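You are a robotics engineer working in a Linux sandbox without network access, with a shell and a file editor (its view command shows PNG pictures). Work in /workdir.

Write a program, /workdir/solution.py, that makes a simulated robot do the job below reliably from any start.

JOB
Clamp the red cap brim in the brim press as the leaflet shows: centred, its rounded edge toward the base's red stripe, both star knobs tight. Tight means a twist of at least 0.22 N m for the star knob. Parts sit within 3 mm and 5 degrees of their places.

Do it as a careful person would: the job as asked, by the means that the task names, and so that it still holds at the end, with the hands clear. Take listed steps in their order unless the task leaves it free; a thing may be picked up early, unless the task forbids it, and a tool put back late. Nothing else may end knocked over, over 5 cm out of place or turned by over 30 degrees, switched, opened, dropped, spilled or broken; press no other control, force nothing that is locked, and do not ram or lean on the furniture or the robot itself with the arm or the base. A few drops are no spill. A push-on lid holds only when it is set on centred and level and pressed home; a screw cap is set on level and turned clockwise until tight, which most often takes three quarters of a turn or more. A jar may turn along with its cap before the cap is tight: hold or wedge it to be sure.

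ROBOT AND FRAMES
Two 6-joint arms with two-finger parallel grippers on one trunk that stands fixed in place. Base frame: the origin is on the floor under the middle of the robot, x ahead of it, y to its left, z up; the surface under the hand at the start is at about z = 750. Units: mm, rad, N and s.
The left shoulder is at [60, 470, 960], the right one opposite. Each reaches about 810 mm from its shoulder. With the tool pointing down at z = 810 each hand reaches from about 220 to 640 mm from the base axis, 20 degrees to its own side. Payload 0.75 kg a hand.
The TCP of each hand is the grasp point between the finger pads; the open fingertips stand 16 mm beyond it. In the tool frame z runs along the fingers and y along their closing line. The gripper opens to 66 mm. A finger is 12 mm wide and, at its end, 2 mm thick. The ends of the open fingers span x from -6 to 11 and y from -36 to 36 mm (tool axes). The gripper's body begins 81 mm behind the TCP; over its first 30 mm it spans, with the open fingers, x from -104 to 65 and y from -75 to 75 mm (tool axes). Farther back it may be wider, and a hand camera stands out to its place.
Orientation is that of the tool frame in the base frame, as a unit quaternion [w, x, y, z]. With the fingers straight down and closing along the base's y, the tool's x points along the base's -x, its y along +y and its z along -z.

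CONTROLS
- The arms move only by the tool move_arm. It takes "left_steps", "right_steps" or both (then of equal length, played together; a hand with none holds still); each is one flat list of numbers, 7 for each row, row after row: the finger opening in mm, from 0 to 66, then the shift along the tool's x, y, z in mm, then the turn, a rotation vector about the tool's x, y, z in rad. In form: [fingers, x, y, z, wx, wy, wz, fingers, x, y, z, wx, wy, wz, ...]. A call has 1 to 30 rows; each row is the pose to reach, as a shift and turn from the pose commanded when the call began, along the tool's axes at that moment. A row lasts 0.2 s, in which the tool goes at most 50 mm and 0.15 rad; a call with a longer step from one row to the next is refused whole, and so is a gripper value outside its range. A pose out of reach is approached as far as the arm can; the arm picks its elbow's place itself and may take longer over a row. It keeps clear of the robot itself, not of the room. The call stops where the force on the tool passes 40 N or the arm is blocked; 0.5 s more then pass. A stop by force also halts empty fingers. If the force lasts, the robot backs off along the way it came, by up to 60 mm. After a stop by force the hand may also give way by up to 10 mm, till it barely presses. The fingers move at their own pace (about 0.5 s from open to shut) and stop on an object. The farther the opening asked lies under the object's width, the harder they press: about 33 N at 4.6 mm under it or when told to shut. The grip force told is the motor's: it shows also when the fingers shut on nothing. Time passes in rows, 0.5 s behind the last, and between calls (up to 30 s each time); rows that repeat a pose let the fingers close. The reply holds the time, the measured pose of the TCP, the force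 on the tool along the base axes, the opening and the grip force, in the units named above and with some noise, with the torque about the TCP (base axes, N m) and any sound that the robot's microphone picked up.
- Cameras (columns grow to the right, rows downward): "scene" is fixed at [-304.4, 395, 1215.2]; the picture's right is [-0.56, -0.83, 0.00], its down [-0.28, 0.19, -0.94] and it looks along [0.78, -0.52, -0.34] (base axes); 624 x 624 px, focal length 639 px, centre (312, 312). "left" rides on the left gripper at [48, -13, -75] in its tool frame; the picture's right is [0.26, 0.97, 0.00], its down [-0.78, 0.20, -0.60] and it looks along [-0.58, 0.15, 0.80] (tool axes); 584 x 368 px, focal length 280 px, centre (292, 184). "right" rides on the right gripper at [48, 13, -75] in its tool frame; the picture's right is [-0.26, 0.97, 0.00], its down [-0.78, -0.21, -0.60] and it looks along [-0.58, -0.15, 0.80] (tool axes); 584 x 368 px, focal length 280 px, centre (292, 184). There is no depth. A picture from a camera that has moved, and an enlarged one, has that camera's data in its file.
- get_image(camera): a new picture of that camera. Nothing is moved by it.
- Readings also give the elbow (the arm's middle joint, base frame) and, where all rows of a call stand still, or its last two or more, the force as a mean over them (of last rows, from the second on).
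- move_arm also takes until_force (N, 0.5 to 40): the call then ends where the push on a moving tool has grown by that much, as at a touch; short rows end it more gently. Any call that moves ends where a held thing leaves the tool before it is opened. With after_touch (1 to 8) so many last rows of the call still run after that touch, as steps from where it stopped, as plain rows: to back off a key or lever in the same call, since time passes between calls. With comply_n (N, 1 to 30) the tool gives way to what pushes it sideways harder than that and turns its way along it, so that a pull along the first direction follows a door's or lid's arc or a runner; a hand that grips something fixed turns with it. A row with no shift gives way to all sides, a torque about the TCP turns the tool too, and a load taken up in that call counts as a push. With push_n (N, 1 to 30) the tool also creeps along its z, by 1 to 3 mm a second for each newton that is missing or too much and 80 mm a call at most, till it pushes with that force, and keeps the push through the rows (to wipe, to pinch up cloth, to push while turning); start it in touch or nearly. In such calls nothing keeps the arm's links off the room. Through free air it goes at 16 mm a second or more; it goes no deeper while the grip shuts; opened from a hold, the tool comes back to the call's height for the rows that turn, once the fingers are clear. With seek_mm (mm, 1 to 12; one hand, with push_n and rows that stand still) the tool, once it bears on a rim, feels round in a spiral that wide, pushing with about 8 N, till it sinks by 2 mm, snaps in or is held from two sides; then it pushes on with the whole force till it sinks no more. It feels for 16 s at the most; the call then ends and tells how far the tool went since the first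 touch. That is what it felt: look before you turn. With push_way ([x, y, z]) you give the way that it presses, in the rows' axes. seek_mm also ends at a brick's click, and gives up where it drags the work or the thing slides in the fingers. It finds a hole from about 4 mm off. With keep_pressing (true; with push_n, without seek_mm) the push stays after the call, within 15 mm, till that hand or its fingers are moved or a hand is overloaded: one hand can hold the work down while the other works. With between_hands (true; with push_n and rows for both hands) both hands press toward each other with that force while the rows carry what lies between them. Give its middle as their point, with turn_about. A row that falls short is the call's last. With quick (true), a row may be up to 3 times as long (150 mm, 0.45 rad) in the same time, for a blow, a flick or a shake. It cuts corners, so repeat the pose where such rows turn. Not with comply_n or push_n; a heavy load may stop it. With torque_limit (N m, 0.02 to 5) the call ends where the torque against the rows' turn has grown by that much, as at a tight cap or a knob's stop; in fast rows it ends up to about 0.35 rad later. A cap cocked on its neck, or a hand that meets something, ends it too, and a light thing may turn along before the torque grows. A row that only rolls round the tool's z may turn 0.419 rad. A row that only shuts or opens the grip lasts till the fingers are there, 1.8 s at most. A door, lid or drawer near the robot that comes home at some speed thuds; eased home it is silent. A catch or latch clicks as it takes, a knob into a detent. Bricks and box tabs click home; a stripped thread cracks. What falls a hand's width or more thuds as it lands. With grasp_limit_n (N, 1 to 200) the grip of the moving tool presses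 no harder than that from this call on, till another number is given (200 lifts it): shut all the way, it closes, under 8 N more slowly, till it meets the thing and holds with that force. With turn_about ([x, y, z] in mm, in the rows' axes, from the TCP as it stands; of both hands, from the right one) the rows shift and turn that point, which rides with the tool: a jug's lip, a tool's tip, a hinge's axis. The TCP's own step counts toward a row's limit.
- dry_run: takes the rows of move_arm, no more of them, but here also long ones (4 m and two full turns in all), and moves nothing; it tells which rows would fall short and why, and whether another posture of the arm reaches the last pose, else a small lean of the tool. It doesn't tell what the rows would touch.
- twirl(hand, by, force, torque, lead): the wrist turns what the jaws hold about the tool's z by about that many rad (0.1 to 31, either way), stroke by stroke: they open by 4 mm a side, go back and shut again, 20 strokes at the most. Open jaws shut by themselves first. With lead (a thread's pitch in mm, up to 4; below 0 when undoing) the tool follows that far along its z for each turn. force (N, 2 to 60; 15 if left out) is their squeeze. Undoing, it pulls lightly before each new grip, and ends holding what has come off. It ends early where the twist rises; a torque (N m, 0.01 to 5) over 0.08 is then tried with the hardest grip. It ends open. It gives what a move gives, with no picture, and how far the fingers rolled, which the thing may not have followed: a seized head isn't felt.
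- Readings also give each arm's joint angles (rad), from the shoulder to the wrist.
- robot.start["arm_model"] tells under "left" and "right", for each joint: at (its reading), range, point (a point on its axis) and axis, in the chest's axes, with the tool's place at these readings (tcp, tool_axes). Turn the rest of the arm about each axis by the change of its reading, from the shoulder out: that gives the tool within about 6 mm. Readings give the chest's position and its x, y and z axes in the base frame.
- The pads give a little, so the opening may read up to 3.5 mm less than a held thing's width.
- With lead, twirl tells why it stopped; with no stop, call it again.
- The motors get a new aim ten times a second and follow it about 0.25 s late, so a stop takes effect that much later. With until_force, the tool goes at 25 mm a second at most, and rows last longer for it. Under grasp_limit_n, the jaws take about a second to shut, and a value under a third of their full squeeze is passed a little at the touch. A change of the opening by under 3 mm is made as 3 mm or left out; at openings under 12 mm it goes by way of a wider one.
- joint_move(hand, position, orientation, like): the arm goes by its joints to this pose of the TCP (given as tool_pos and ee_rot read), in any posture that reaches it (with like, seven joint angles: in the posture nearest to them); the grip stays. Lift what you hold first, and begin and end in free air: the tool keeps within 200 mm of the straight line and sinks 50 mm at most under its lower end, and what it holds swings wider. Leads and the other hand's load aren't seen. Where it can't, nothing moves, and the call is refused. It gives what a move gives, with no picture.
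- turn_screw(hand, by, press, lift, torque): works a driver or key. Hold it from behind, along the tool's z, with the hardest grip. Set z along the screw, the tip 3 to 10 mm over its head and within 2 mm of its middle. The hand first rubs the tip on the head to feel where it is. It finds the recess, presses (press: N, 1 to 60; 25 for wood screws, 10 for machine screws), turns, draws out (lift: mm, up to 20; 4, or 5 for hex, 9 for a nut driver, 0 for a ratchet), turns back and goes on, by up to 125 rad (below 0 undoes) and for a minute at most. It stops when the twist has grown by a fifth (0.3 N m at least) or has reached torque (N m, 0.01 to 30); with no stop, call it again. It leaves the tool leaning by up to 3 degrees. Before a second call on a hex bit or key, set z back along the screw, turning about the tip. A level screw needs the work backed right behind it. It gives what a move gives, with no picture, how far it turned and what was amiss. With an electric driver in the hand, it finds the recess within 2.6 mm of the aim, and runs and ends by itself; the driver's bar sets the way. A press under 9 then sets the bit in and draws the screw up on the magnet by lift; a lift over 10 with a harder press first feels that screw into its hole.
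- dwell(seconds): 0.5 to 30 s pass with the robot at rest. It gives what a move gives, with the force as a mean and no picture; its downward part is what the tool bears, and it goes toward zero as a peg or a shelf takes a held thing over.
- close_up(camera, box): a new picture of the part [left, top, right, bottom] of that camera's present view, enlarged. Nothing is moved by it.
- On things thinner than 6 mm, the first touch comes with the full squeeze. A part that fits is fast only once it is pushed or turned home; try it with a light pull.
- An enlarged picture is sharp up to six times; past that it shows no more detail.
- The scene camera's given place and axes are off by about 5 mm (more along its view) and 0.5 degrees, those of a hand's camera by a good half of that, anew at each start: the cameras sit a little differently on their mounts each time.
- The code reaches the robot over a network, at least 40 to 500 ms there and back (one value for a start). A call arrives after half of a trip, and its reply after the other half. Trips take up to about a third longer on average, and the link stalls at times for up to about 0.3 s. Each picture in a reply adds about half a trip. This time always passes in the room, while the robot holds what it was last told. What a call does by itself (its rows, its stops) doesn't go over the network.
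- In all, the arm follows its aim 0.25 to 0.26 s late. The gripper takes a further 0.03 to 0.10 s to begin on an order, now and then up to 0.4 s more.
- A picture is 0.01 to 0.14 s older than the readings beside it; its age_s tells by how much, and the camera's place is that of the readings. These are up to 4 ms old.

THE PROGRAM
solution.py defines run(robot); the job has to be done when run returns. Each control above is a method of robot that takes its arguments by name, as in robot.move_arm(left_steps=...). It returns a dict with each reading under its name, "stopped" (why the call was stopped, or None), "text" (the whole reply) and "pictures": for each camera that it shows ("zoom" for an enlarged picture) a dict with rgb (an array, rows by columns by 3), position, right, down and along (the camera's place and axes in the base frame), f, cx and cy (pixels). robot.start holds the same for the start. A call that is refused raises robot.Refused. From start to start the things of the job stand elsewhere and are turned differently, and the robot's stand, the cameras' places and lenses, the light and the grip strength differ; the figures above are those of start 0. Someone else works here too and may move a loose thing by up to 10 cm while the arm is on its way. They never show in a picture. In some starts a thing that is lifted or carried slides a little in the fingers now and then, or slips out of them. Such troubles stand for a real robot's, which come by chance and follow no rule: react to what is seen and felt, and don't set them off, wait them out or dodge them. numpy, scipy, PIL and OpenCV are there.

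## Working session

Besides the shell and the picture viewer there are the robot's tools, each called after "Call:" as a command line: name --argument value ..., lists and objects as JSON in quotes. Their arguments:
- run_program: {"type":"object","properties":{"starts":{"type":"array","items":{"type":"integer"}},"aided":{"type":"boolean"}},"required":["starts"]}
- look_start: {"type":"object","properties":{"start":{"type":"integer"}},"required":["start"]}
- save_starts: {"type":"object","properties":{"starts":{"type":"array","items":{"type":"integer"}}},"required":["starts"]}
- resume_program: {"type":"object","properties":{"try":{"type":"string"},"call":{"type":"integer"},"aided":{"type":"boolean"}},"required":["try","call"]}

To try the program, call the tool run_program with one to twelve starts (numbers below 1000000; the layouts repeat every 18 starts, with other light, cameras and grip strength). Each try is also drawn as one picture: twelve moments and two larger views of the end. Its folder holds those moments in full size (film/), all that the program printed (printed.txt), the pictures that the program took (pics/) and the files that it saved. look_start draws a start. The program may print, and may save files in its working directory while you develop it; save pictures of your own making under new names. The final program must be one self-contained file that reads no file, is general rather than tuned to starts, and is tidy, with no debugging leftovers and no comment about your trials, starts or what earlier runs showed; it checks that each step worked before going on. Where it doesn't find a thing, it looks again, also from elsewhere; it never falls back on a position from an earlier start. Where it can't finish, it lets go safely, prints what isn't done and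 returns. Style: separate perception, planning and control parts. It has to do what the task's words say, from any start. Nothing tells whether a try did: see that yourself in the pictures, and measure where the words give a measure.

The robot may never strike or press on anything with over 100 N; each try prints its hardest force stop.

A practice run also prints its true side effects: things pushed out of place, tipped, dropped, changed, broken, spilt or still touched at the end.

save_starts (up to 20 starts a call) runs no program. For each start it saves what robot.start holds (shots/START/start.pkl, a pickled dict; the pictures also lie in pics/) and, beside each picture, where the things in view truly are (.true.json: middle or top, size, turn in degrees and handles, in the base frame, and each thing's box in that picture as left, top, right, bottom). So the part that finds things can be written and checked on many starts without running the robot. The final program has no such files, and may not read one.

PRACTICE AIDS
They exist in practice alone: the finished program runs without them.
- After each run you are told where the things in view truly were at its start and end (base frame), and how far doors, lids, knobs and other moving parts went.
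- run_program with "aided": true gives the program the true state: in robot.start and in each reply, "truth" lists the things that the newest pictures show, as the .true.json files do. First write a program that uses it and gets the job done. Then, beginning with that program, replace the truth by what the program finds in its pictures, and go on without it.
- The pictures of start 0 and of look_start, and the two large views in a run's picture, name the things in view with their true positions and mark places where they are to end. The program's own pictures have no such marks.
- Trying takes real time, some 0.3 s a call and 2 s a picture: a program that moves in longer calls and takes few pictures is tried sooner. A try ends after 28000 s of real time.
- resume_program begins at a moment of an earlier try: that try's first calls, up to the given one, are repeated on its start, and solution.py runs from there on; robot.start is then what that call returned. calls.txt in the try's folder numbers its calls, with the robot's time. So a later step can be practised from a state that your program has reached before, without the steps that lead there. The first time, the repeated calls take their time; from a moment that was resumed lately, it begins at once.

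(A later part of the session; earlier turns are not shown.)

View /workdir/v/a.png

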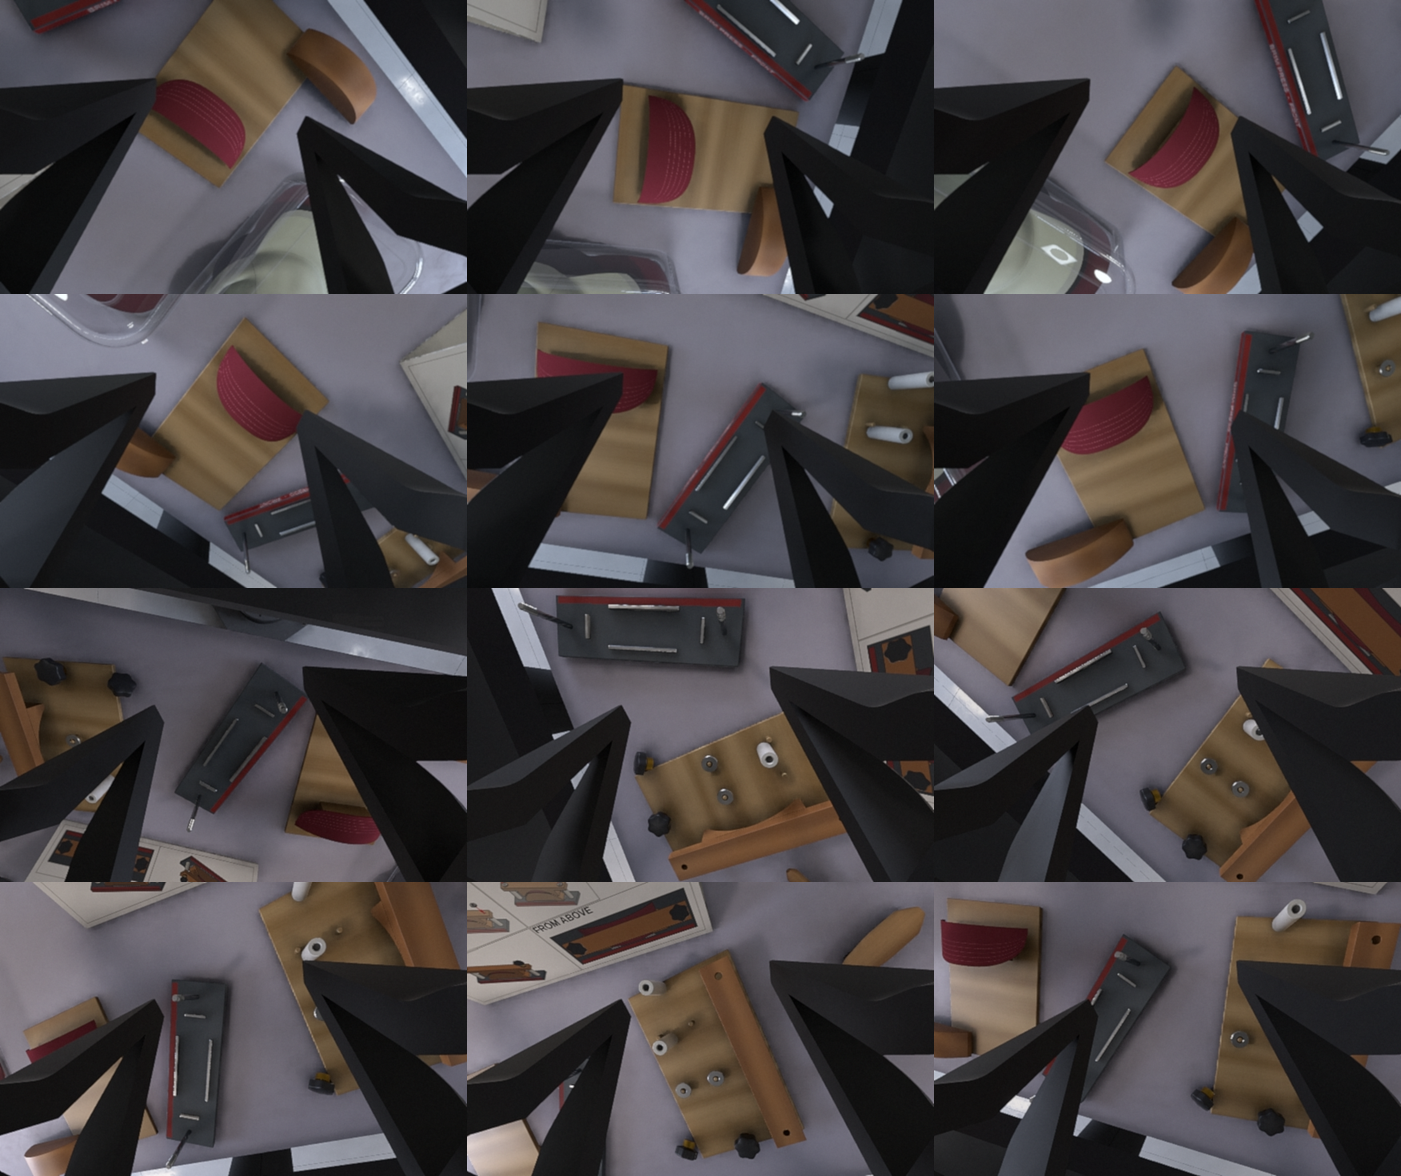

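Call:
run_program --starts '[27,28,29,30,31,32,33,34,35]' --aided true

```text
start 27: the program ran to its end; ended at 57 s after 32 calls; force stops 0; side effects: none; picture: runs/010_start27/film.png
truly, at the start (base frame, mm): press base middle [442.0, 23.0, 796.0], turned -76.0 degrees; lower mould middle [246.0, 216.0, 783.0], turned 93.0 degrees; cap brim middle [408.0, 269.0, 788.0], turned -94.0 degrees; upper mould middle [432.0, -296.0, 776.0], turned 178.0 degrees; stop sleeve middle [523.0, -172.0, 777.0], turned 38.0 degrees; washer middle [333.0, -169.0, 769.0], turned -92.0 degrees; stop sleeve middle [227.0, -166.0, 785.0], turned -6.0 degrees; washer middle [330.0, -224.0, 769.0], turned -92.0 degrees; star knob middle [402.0, -177.0, 771.0], turned -171.0 degrees; brim board middle [348.0, 273.0, 777.0], turned -94.0 degrees; clamp board middle [350.0, -230.0, 761.0], turned -92.0 degrees; brim press leaflet middle [704.0, 8.0, 883.0], turned -101.0 degrees; cap brush middle [459.0, -428.0, 766.0], turned -62.0 degrees
truly, at the end (base frame, mm): press base middle [442.0, 23.0, 796.0], turned -76.0 degrees; lower mould middle [246.0, 216.0, 783.0], turned 93.0 degrees; cap brim middle [408.0, 269.0, 788.0], turned -94.0 degrees; upper mould middle [432.0, -296.0, 776.0], turned 178.0 degrees; stop sleeve middle [523.0, -172.0, 777.0], turned 38.0 degrees; washer middle [333.0, -169.0, 769.0], turned -92.0 degrees; stop sleeve middle [227.0, -166.0, 785.0], turned -6.0 degrees; washer middle [330.0, -224.0, 769.0], turned -92.0 degrees; star knob middle [402.0, -177.0, 771.0], turned -171.0 degrees; star knob middle [217.0, -223.0, 771.0], turned 132.0 degrees; box lid middle [513.0, 508.0, 850.0], turned -88.0 degrees;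 baseball cap middle [544.0, 504.0, 824.0], its own corners [[415.0, 584.0, 788.0], [415.0, 441.0, 777.0], [623.0, 430.0, 810.0], [620.0, 566.0, 832.0]], 71% lying open; baseball cap middle [522.0, 514.0, 799.0], its own corners [[373.0, 580.0, 765.0], [383.0, 430.0, 763.0], [593.0, 438.0, 765.0], [650.0, 607.0, 812.0]], 68% lying open; cap brush middle [459.0, -428.0, 766.0], turned -62.0 degrees; baseball cap middle [519.0, 514.0, 796.0], its own corners [[383.0, 586.0, 756.0], [389.0, 432.0, 756.0], [597.0, 453.0, 764.0], [598.0, 589.0, 766.0]], 70% lying open; brim board middle [348.0, 273.0, 777.0], turned -94.0 degrees
truly, parts that move: lint roller roll turns from 0 (shut) to 360 (open) degrees: 0 at the start, 0 to 0 on the way, 0 at the end

start 28: the program ran to its end; ended at 53 s after 32 calls; force stops 0; side effects: none; picture: runs/010_start28/film.png
truly, at the start (base frame, mm): press base middle [447.0, 76.0, 796.0], turned 152.0 degrees; lower mould middle [384.0, 285.0, 783.0], turned 45.0 degrees; cap brim middle [530.0, 312.0, 788.0], turned -96.0 degrees; upper mould middle [446.0, -223.0, 780.0], turned 4.0 degrees; stop sleeve middle [379.0, -107.0, 785.0], turned -73.0 degrees; washer middle [419.0, -104.0, 769.0], turned -86.0 degrees; stop sleeve middle [615.0, -96.0, 760.0], turned 94.0 degrees; washer middle [422.0, -159.0, 769.0], turned -86.0 degrees; star knob middle [316.0, -107.0, 771.0], turned 16.0 degrees; star knob middle [342.0, -164.0, 771.0], turned -86.0 degrees; clamp board middle [443.0, -163.0, 761.0], turned -86.0 degrees; brim board middle [470.0, 319.0, 777.0], turned -96.0 degrees
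truly, at the end (base frame, mm): press base middle [447.0, 76.0, 796.0], turned 152.0 degrees; lower mould middle [384.0, 285.0, 783.0], turned 45.0 degrees; cap brim middle [530.0, 312.0, 788.0], turned -96.0 degrees; upper mould middle [446.0, -223.0, 780.0], turned 4.0 degrees; stop sleeve middle [379.0, -107.0, 785.0], turned -73.0 degrees; washer middle [419.0, -104.0, 769.0], turned -86.0 degrees; stop sleeve middle [615.0, -96.0, 760.0], turned 94.0 degrees; washer middle [422.0, -159.0, 769.0], turned -86.0 degrees; star knob middle [316.0, -107.0, 771.0], turned 16.0 degrees; star knob middle [342.0, -164.0, 771.0], turned -86.0 degrees; brim board middle [470.0, 319.0, 777.0], turned -96.0 degrees; box lid middle [613.0, 558.0, 850.0], turned -88.0 degrees; cap brush middle [559.0, -378.0, 766.0], turned -62.0 degrees; baseball cap middle [644.0, 554.0, 824.0], its own corners [[515.0, 634.0, 788.0], [515.0, 491.0, 777.0], [723.0, 480.0, 810.0], [720.0, 616.0, 832.0]], 71% lying open; lint roller roll middle [572.0, -557.0, 776.0], turned to 0.0 degrees (shut 0.0, open 360.0); baseball cap middle [622.0, 564.0, 799.0], its own corners [[473.0, 630.0, 765.0], [483.0, 480.0, 763.0], [693.0, 488.0, 765.0], [750.0, 657.0, 812.0]], 68% lying open
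truly, parts that move: lint roller roll turns from 0 (shut) to 360 (open) degrees: 0 at the start, 0 to 0 on the way, 0 at the end

start 29: the program ran to its end; ended at 65 s after 33 calls; force stops 0; side effects: none; picture: runs/010_start29/film.png
truly, at the start (base frame, mm): press base middle [477.0, 172.0, 796.0], turned 16.0 degrees; lower mould middle [318.0, 429.0, 779.0], turned -95.0 degrees; cap brim middle [530.0, 365.0, 788.0], turned -90.0 degrees; upper mould middle [465.0, -195.0, 780.0], turned 0.0 degrees; stop sleeve middle [588.0, -39.0, 777.0], turned 31.0 degrees; washer middle [445.0, -75.0, 769.0], turned -90.0 degrees; stop sleeve middle [623.0, -79.0, 777.0], turned -94.0 degrees; washer middle [445.0, -130.0, 769.0], turned -90.0 degrees; star knob middle [330.0, -75.0, 771.0], turned 38.0 degrees; star knob middle [253.0, -127.0, 763.0], turned 96.0 degrees; clamp board middle [465.0, -135.0, 761.0], turned -90.0 degrees; cap brush middle [559.0, -328.0, 766.0], turned -62.0 degrees; brim board middle [470.0, 365.0, 777.0], turned -90.0 degrees; brim press leaflet middle [765.0, -17.0, 883.0], turned -92.0 degrees
truly, at the end (base frame, mm): press base middle [477.0, 172.0, 796.0], turned 16.0 degrees; lower mould middle [318.0, 429.0, 779.0], turned -95.0 degrees; cap brim middle [530.0, 365.0, 788.0], turned -90.0 degrees; upper mould middle [465.0, -195.0, 780.0], turned 0.0 degrees; stop sleeve middle [588.0, -39.0, 777.0], turned 31.0 degrees; washer middle [445.0, -75.0, 769.0], turned -90.0 degrees; stop sleeve middle [623.0, -79.0, 777.0], turned -94.0 degrees; washer middle [445.0, -130.0, 769.0], turned -90.0 degrees; star knob middle [330.0, -75.0, 771.0], turned 38.0 degrees; star knob middle [253.0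, -127.0, 763.0], turned 96.0 degrees; brim board middle [470.0, 365.0, 777.0], turned -90.0 degrees; lint roller roll middle [572.0, -507.0, 776.0], turned to 0.0 degrees (shut 0.0, open 360.0); box lid middle [613.0, 608.0, 850.0], turned -88.0 degrees; cap brush middle [559.0, -328.0, 766.0], turned -62.0 degrees; lint roller middle [565.0, -558.0, 776.0], turned 82.0 degrees
truly, parts that move: lint roller roll turns from 0 (shut) to 360 (open) degrees: 0 at the start, 0 to 0 on the way, 0 at the end

start 30: the program ran to its end; ended at 57 s after 31 calls; force stops 0; side effects: none; picture: runs/010_start30/film.png
truly, at the start (base frame, mm): press base middle [386.0, 123.0, 796.0], turned -169.0 degrees; lower mould middle [292.0, 339.0, 783.0], turned 61.0 degrees; cap brim middle [486.0, 315.0, 788.0], turned -91.0 degrees; upper mould middle [415.0, -245.0, 780.0], turned 0.0 degrees; stop sleeve middle [445.0, -133.0, 785.0], turned 157.0 degrees; washer middle [395.0, -125.0, 769.0], turned -90.0 degrees; stop sleeve middle [574.0, -182.0, 777.0], turned -124.0 degrees; washer middle [395.0, -180.0, 769.0], turned -90.0 degrees; star knob middle [541.0, -126.0, 771.0], turned 68.0 degrees; star knob middle [343.0, -87.0, 763.0], turned -48.0 degrees; clamp board middle [415.0, -185.0, 761.0], turned -90.0 degrees; brim board middle [426.0, 316.0, 777.0], turned -91.0 degrees; brim press leaflet middle [720.0, 95.0, 883.0], turned -97.0 degrees
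truly, at the end (base frame, mm): press base middle [386.0, 123.0, 796.0], turned -169.0 degrees; lower mould middle [292.0, 339.0, 783.0], turned 61.0 degrees; cap brim middle [486.0, 315.0, 788.0], turned -91.0 degrees; upper mould middle [415.0, -245.0, 780.0], turned 0.0 degrees; stop sleeve middle [445.0, -133.0, 785.0], turned 157.0 degrees; washer middle [395.0, -125.0, 769.0], turned -90.0 degrees; stop sleeve middle [574.0, -182.0, 777.0], turned -124.0 degrees; washer middle [395.0, -180.0, 769.0], turned -90.0 degrees; star knob middle [541.0, -126.0, 771.0], turned 68.0 degrees; star knob middle [343.0, -87.0, 763.0], turned -48.0 degrees; box lid middle [563.0, 558.0, 850.0], turned -88.0 degrees; brim board middle [426.0, 316.0, 777.0], turned -91.0 degrees; cap brush middle [509.0, -378.0, 766.0], turned -62.0 degrees; baseball cap middle [594.0, 554.0, 824.0], its own corners [[465.0, 634.0, 788.0], [465.0, 491.0, 777.0], [673.0, 480.0, 810.0], [670.0, 616.0, 832.0]], 71% lying open; lint roller roll middle [522.0, -557.0, 776.0], turned to 0.0 degrees (shut 0.0, open 360.0); baseball cap middle [572.0, 564.0, 799.0], its own corners [[423.0, 630.0, 765.0], [433.0, 480.0, 763.0], [643.0, 488.0, 765.0], [700.0, 657.0, 812.0]], 68% lying open
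truly, parts that move: lint roller roll turns from 0 (shut) to 360 (open) degrees: 0 at the start, 0 to 0 on the way, 0 at the end

start 31: the program ran to its end; ended at 57 s after 32 calls; force stops 0; side effects: none; picture: runs/010_start31/film.png
truly, at the start (base frame, mm): press base middle [390.0, 3.0, 796.0], turned 164.0 degrees; lower mould middle [308.0, 183.0, 783.0], turned 19.0 degrees; cap brim middle [452.0, 229.0, 788.0], turned -80.0 degrees; upper mould middle [396.0, -280.0, 780.0], turned 4.0 degrees; stop sleeve middle [571.0, -287.0, 777.0], turned 63.0 degrees; washer middle [368.0, -162.0, 769.0], turned -86.0 degrees; stop sleeve middle [257.0, -180.0, 785.0], turned 60.0 degrees; washer middle [372.0, -216.0, 769.0], turned -86.0 degrees; star knob middle [419.0, -148.0, 771.0], turned 82.0 degrees; star knob middle [478.0, -205.0, 772.0], turned 70.0 degrees; brim board middle [393.0, 219.0, 777.0], turned -80.0 degrees; clamp board middle [392.0, -220.0, 761.0], turned -86.0 degrees; cap brush middle [509.0, -428.0, 766.0], turned -62.0 degrees; brim press leaflet middle [733.0, 97.0, 883.0], turned -78.0 degrees
truly, at the end (base frame, mm): press base middle [390.0, 3.0, 796.0], turned 164.0 degrees; lower mould middle [308.0, 183.0, 783.0], turned 19.0 degrees; cap brim middle [452.0, 229.0, 788.0], turned -80.0 degrees; upper mould middle [396.0, -280.0, 780.0], turned 4.0 degrees; stop sleeve middle [571.0, -287.0, 777.0], turned 63.0 degrees; washer middle [368.0, -162.0, 769.0], turned -86.0 degrees; stop sleeve middle [257.0, -180.0, 785.0], turned 60.0 degrees; washer middle [372.0, -216.0, 769.0], turned -86.0 degrees; star knob middle [419.0, -148.0, 771.0], turned 82.0 degrees; star knob middle [478.0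, -205.0, 772.0], turned 70.0 degrees; box lid middle [563.0, 508.0, 850.0], turned -88.0 degrees; baseball cap middle [594.0, 505.0, 824.0], its own corners [[465.0, 584.0, 788.0], [465.0, 441.0, 777.0], [673.0, 430.0, 810.0], [670.0, 566.0, 832.0]], 71% lying open; cap brush middle [509.0, -428.0, 766.0], turned -62.0 degrees; baseball cap middle [572.0, 514.0, 799.0], its own corners [[423.0, 580.0, 765.0], [433.0, 430.0, 763.0], [643.0, 438.0, 765.0], [700.0, 607.0, 812.0]], 68% lying open; baseball cap middle [569.0, 514.0, 796.0], its own corners [[433.0, 586.0, 756.0], [439.0, 432.0, 756.0], [647.0, 453.0, 764.0], [648.0, 589.0, 766.0]], 70% lying open; storage box middle [563.0, 508.0, 800.0], turned -88.0 degrees
truly, parts that move: lint roller roll turns from 0 (shut) to 360 (open) degrees: 0 at the start, 0 to 0 on the way, 0 at the end

start 32: the program ran to its end; ended at 53 s after 32 calls; force stops 0; side effects: none; picture: runs/010_start32/film.png
truly, at the start (base frame, mm): press base middle [432.0, 11.0, 796.0], turned -152.0 degrees; lower mould middle [355.0, 231.0, 783.0], turned -3.0 degrees; cap brim middle [508.0, 221.0, 788.0], turned -95.0 degrees; upper mould middle [465.0, -295.0, 780.0], turned 0.0 degrees; stop sleeve middle [500.0, -231.0, 785.0], turned -72.0 degrees; washer middle [445.0, -175.0, 769.0], turned -90.0 degrees; stop sleeve middle [599.0, -157.0, 785.0], turned -32.0 degrees; washer middle [445.0, -230.0, 769.0], turned -90.0 degrees; star knob middle [334.0, -136.0, 765.0], turned 27.0 degrees; star knob middle [309.0, -226.0, 763.0], turned -160.0 degrees; clamp board middle [465.0, -235.0, 761.0], turned -90.0 degrees; brim board middle [448.0, 227.0, 777.0], turned -95.0 degrees; cap brush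 middle [559.0, -428.0, 766.0], turned -62.0 degrees
truly, at the end (base frame, mm): press base middle [432.0, 11.0, 796.0], turned -152.0 degrees; lower mould middle [355.0, 231.0, 783.0], turned -3.0 degrees; cap brim middle [508.0, 221.0, 788.0], turned -95.0 degrees; upper mould middle [465.0, -295.0, 780.0], turned 0.0 degrees; stop sleeve middle [500.0, -231.0, 785.0], turned -72.0 degrees; washer middle [445.0, -175.0, 769.0], turned -90.0 degrees; stop sleeve middle [599.0, -157.0, 785.0], turned -32.0 degrees; washer middle [445.0, -230.0, 769.0], turned -90.0 degrees; star knob middle [334.0, -136.0, 765.0], turned 27.0 degrees; star knob middle [309.0, -226.0, 763.0], turned -160.0 degrees; box lid middle [613.0, 508.0, 850.0], turned -88.0 degrees; baseball cap middle [644.0, 505.0, 824.0], its own corners [[515.0, 584.0, 788.0], [515.0, 441.0, 777.0], [723.0, 430.0, 810.0], [720.0, 566.0, 832.0]], 71% lying open; cap brush middle [559.0, -428.0, 766.0], turned -62.0 degrees; brim board middle [448.0, 227.0, 777.0], turned -95.0 degrees; clamp board middle [465.0, -235.0, 761.0], turned -90.0 degrees
truly, parts that move: lint roller roll turns from 0 (shut) to 360 (open) degrees: 0 at the start, 0 to 0 on the way, 0 at the end

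start 33: the program ran to its end; ended at 52 s after 32 calls; force stops 0; side effects: none; picture: runs/010_start33/film.png
truly, at the start (base frame, mm): press base middle [397.0, 23.0, 796.0], turned -174.0 degrees; lower mould middle [265.0, 253.0, 783.0], turned 61.0 degrees; cap brim middle [413.0, 301.0, 788.0], turned -92.0 degrees; upper mould middle [217.0, -126.0, 776.0], turned 85.0 degrees; stop sleeve middle [513.0, -69.0, 760.0], turned 172.0 degrees; washer middle [345.0, -125.0, 769.0], turned -90.0 degrees; stop sleeve middle [397.0, -141.0, 785.0], turned -134.0 degrees; washer middle [345.0, -180.0, 769.0], turned -90.0 degrees; star knob middle [274.0, -161.0, 771.0], turned -162.0 degrees; star knob middle [353.0, -258.0, 771.0], turned -148.0 degrees; clamp board middle [365.0, -185.0, 761.0], turned -90.0 degrees; brim board middle [353.0, 304.0, 777.0], turned -92.0 degrees; cap brush middle [459.0, -378.0, 766.0], turned -62.0 degrees
truly, at the end (base frame, mm): press base middle [397.0, 23.0, 796.0], turned -174.0 degrees; lower mould middle [265.0, 253.0, 783.0], turned 61.0 degrees; cap brim middle [413.0, 301.0, 788.0], turned -92.0 degrees; upper mould middle [217.0, -126.0, 776.0], turned 85.0 degrees; stop sleeve middle [513.0, -69.0, 760.0], turned 172.0 degrees; washer middle [345.0, -125.0, 769.0], turned -90.0 degrees; stop sleeve middle [397.0, -141.0, 785.0], turned -134.0 degrees; washer middle [345.0, -180.0, 769.0], turned -90.0 degrees; star knob middle [274.0, -161.0, 771.0], turned -162.0 degrees; star knob middle [353.0, -258.0, 771.0], turned -148.0 degrees; box lid middle [513.0, 558.0, 850.0], turned -88.0 degrees; cap brush middle [459.0, -378.0, 766.0], turned -62.0 degrees; brim board middle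 [353.0, 304.0, 777.0], turned -92.0 degrees; baseball cap middle [522.0, 564.0, 799.0], its own corners [[373.0, 630.0, 765.0], [383.0, 480.0, 763.0], [593.0, 488.0, 765.0], [650.0, 657.0, 812.0]], 68% lying open; lint roller roll middle [472.0, -557.0, 776.0], turned to 0.0 degrees (shut 0.0, open 360.0); storage box middle [513.0, 558.0, 800.0], turned -88.0 degrees
truly, parts that move: lint roller roll turns from 0 (shut) to 360 (open) degrees: 0 at the start, 0 to 0 on the way, 0 at the end

start 34: the program ran to its end; ended at 54 s after 32 calls; force stops 0; side effects: none; picture: runs/010_start34/film.png
truly, at the start (base frame, mm): press base middle [453.0, 47.0, 796.0], turned 19.0 degrees; lower mould middle [327.0, 304.0, 783.0], turned -18.0 degrees; cap brim middle [493.0, 259.0, 788.0], turned -95.0 degrees; upper mould middle [427.0, -268.0, 780.0], turned -6.0 degrees; stop sleeve middle [293.0, -174.0, 785.0], turned -104.0 degrees; washer middle [419.0, -146.0, 769.0], turned -96.0 degrees; stop sleeve middle [527.0, -170.0, 785.0], turned 82.0 degrees; washer middle [414.0, -201.0, 769.0], turned -96.0 degrees; star knob middle [258.0, -165.0, 763.0], turned -43.0 degrees; star knob middle [482.0, -137.0, 771.0], turned -163.0 degrees; clamp board middle [433.0, -208.0, 761.0], turned -96.0 degrees; cap brush middle [509.0, -428.0, 766.0], turned -62.0 degrees; brim board middle [433.0, 264.0, 777.0], turned -95.0 degrees; brim press leaflet middle [730.0, -64.0, 883.0], turned -97.0 degrees
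truly, at the end (base frame, mm): press base middle [453.0, 47.0, 796.0], turned 19.0 degrees; lower mould middle [327.0, 304.0, 783.0], turned -18.0 degrees; cap brim middle [493.0, 259.0, 788.0], turned -95.0 degrees; upper mould middle [427.0, -268.0, 780.0], turned -6.0 degrees; stop sleeve middle [293.0, -174.0, 785.0], turned -104.0 degrees; washer middle [419.0, -146.0, 769.0], turned -96.0 degrees; stop sleeve middle [527.0, -170.0, 785.0], turned 82.0 degrees; washer middle [414.0, -201.0, 769.0], turned -96.0 degrees; star knob middle [258.0, -165.0, 763.0], turned -43.0 degrees; star knob middle [482.0, -137.0, 771.0], turned -163.0 degrees; box lid middle [563.0, 508.0, 850.0], turned -88.0 degrees; baseball cap middle [594.0, 505.0, 824.0], its own corners [[465.0, 584.0, 788.0], [465.0, 441.0, 777.0], [673.0, 430.0, 810.0], [670.0, 566.0, 832.0]], 71% lying open; cap brush middle [509.0, -428.0, 766.0], turned -62.0 degrees; baseball cap middle [572.0, 514.0, 799.0], its own corners [[423.0, 580.0, 765.0], [433.0, 430.0, 763.0], [643.0, 438.0, 765.0], [700.0, 607.0, 812.0]], 68% lying open; brim board middle [433.0, 264.0, 777.0], turned -95.0 degrees; storage box middle [563.0, 508.0, 800.0], turned -88.0 degrees
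truly, parts that move: lint roller roll turns from 0 (shut) to 360 (open) degrees: 0 at the start, 0 to 0 on the way, 0 at the end

start 35: the program ran to its end; ended at 60 s after 31 calls; force stops 0; side effects: none; picture: runs/010_start35/film.png
truly, at the start (base frame, mm): press base middle [376.0, 90.0, 796.0], turned 26.0 degrees; lower mould middle [296.0, 289.0, 783.0], turned 113.0 degrees; cap brim middle [450.0, 347.0, 788.0], turned -96.0 degrees; upper mould middle [401.0, -190.0, 780.0], turned -3.0 degrees; stop sleeve middle [523.0, -147.0, 785.0], turned -113.0 degrees; washer middle [386.0, -69.0, 769.0], turned -93.0 degrees; stop sleeve middle [497.0, -100.0, 785.0], turned -140.0 degrees; washer middle [384.0, -124.0, 769.0], turned -93.0 degrees; star knob middle [271.0, -55.0, 771.0], turned -119.0 degrees; star knob middle [333.0, -91.0, 771.0], turned 16.0 degrees; clamp board middle [404.0, -130.0, 761.0], turned -93.0 degrees; brim board middle [390.0, 353.0, 777.0], turned -96.0 degrees; cap brush middle [509.0, -328.0, 766.0], turned -62.0 degrees; brim press leaflet middle [719.0, 30.0, 883.0], turned -75.0 degrees
truly, at the end (base frame, mm): press base middle [376.0, 90.0, 796.0], turned 26.0 degrees; lower mould middle [296.0, 289.0, 783.0], turned 113.0 degrees; cap brim middle [450.0, 347.0, 788.0], turned -96.0 degrees; upper mould middle [401.0, -190.0, 780.0], turned -3.0 degrees; stop sleeve middle [523.0, -147.0, 785.0], turned -113.0 degrees; washer middle [386.0, -69.0, 769.0], turned -93.0 degrees; stop sleeve middle [497.0, -100.0, 785.0], turned -140.0 degrees; washer middle [384.0, -124.0, 769.0], turned -93.0 degrees; star knob middle [333.0, -91.0, 771.0], turned 16.0 degrees; brim board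 middle [390.0, 353.0, 777.0], turned -96.0 degrees; box lid middle [563.0, 608.0, 850.0], turned -88.0 degrees; lint roller roll middle [522.0, -507.0, 776.0], turned to 0.0 degrees (shut 0.0, open 360.0); cap brush middle [509.0, -328.0, 766.0], turned -62.0 degrees; lint roller middle [515.0, -558.0, 776.0], turned 82.0 degrees; baseball cap middle [594.0, 605.0, 824.0], its own corners [[465.0, 684.0, 788.0], [465.0, 541.0, 777.0], [673.0, 530.0, 810.0], [670.0, 666.0, 832.0]], 71% lying open; baseball cap middle [572.0, 614.0, 799.0], its own corners [[423.0, 680.0, 765.0], [433.0, 530.0, 763.0], [643.0, 538.0, 765.0], [700.0, 707.0, 812.0]], 68% lying open
truly, parts that move: lint roller roll turns from 0 (shut) to 360 (open) degrees: 0 at the start, 0 to 0 on the way, 0 at the end
```

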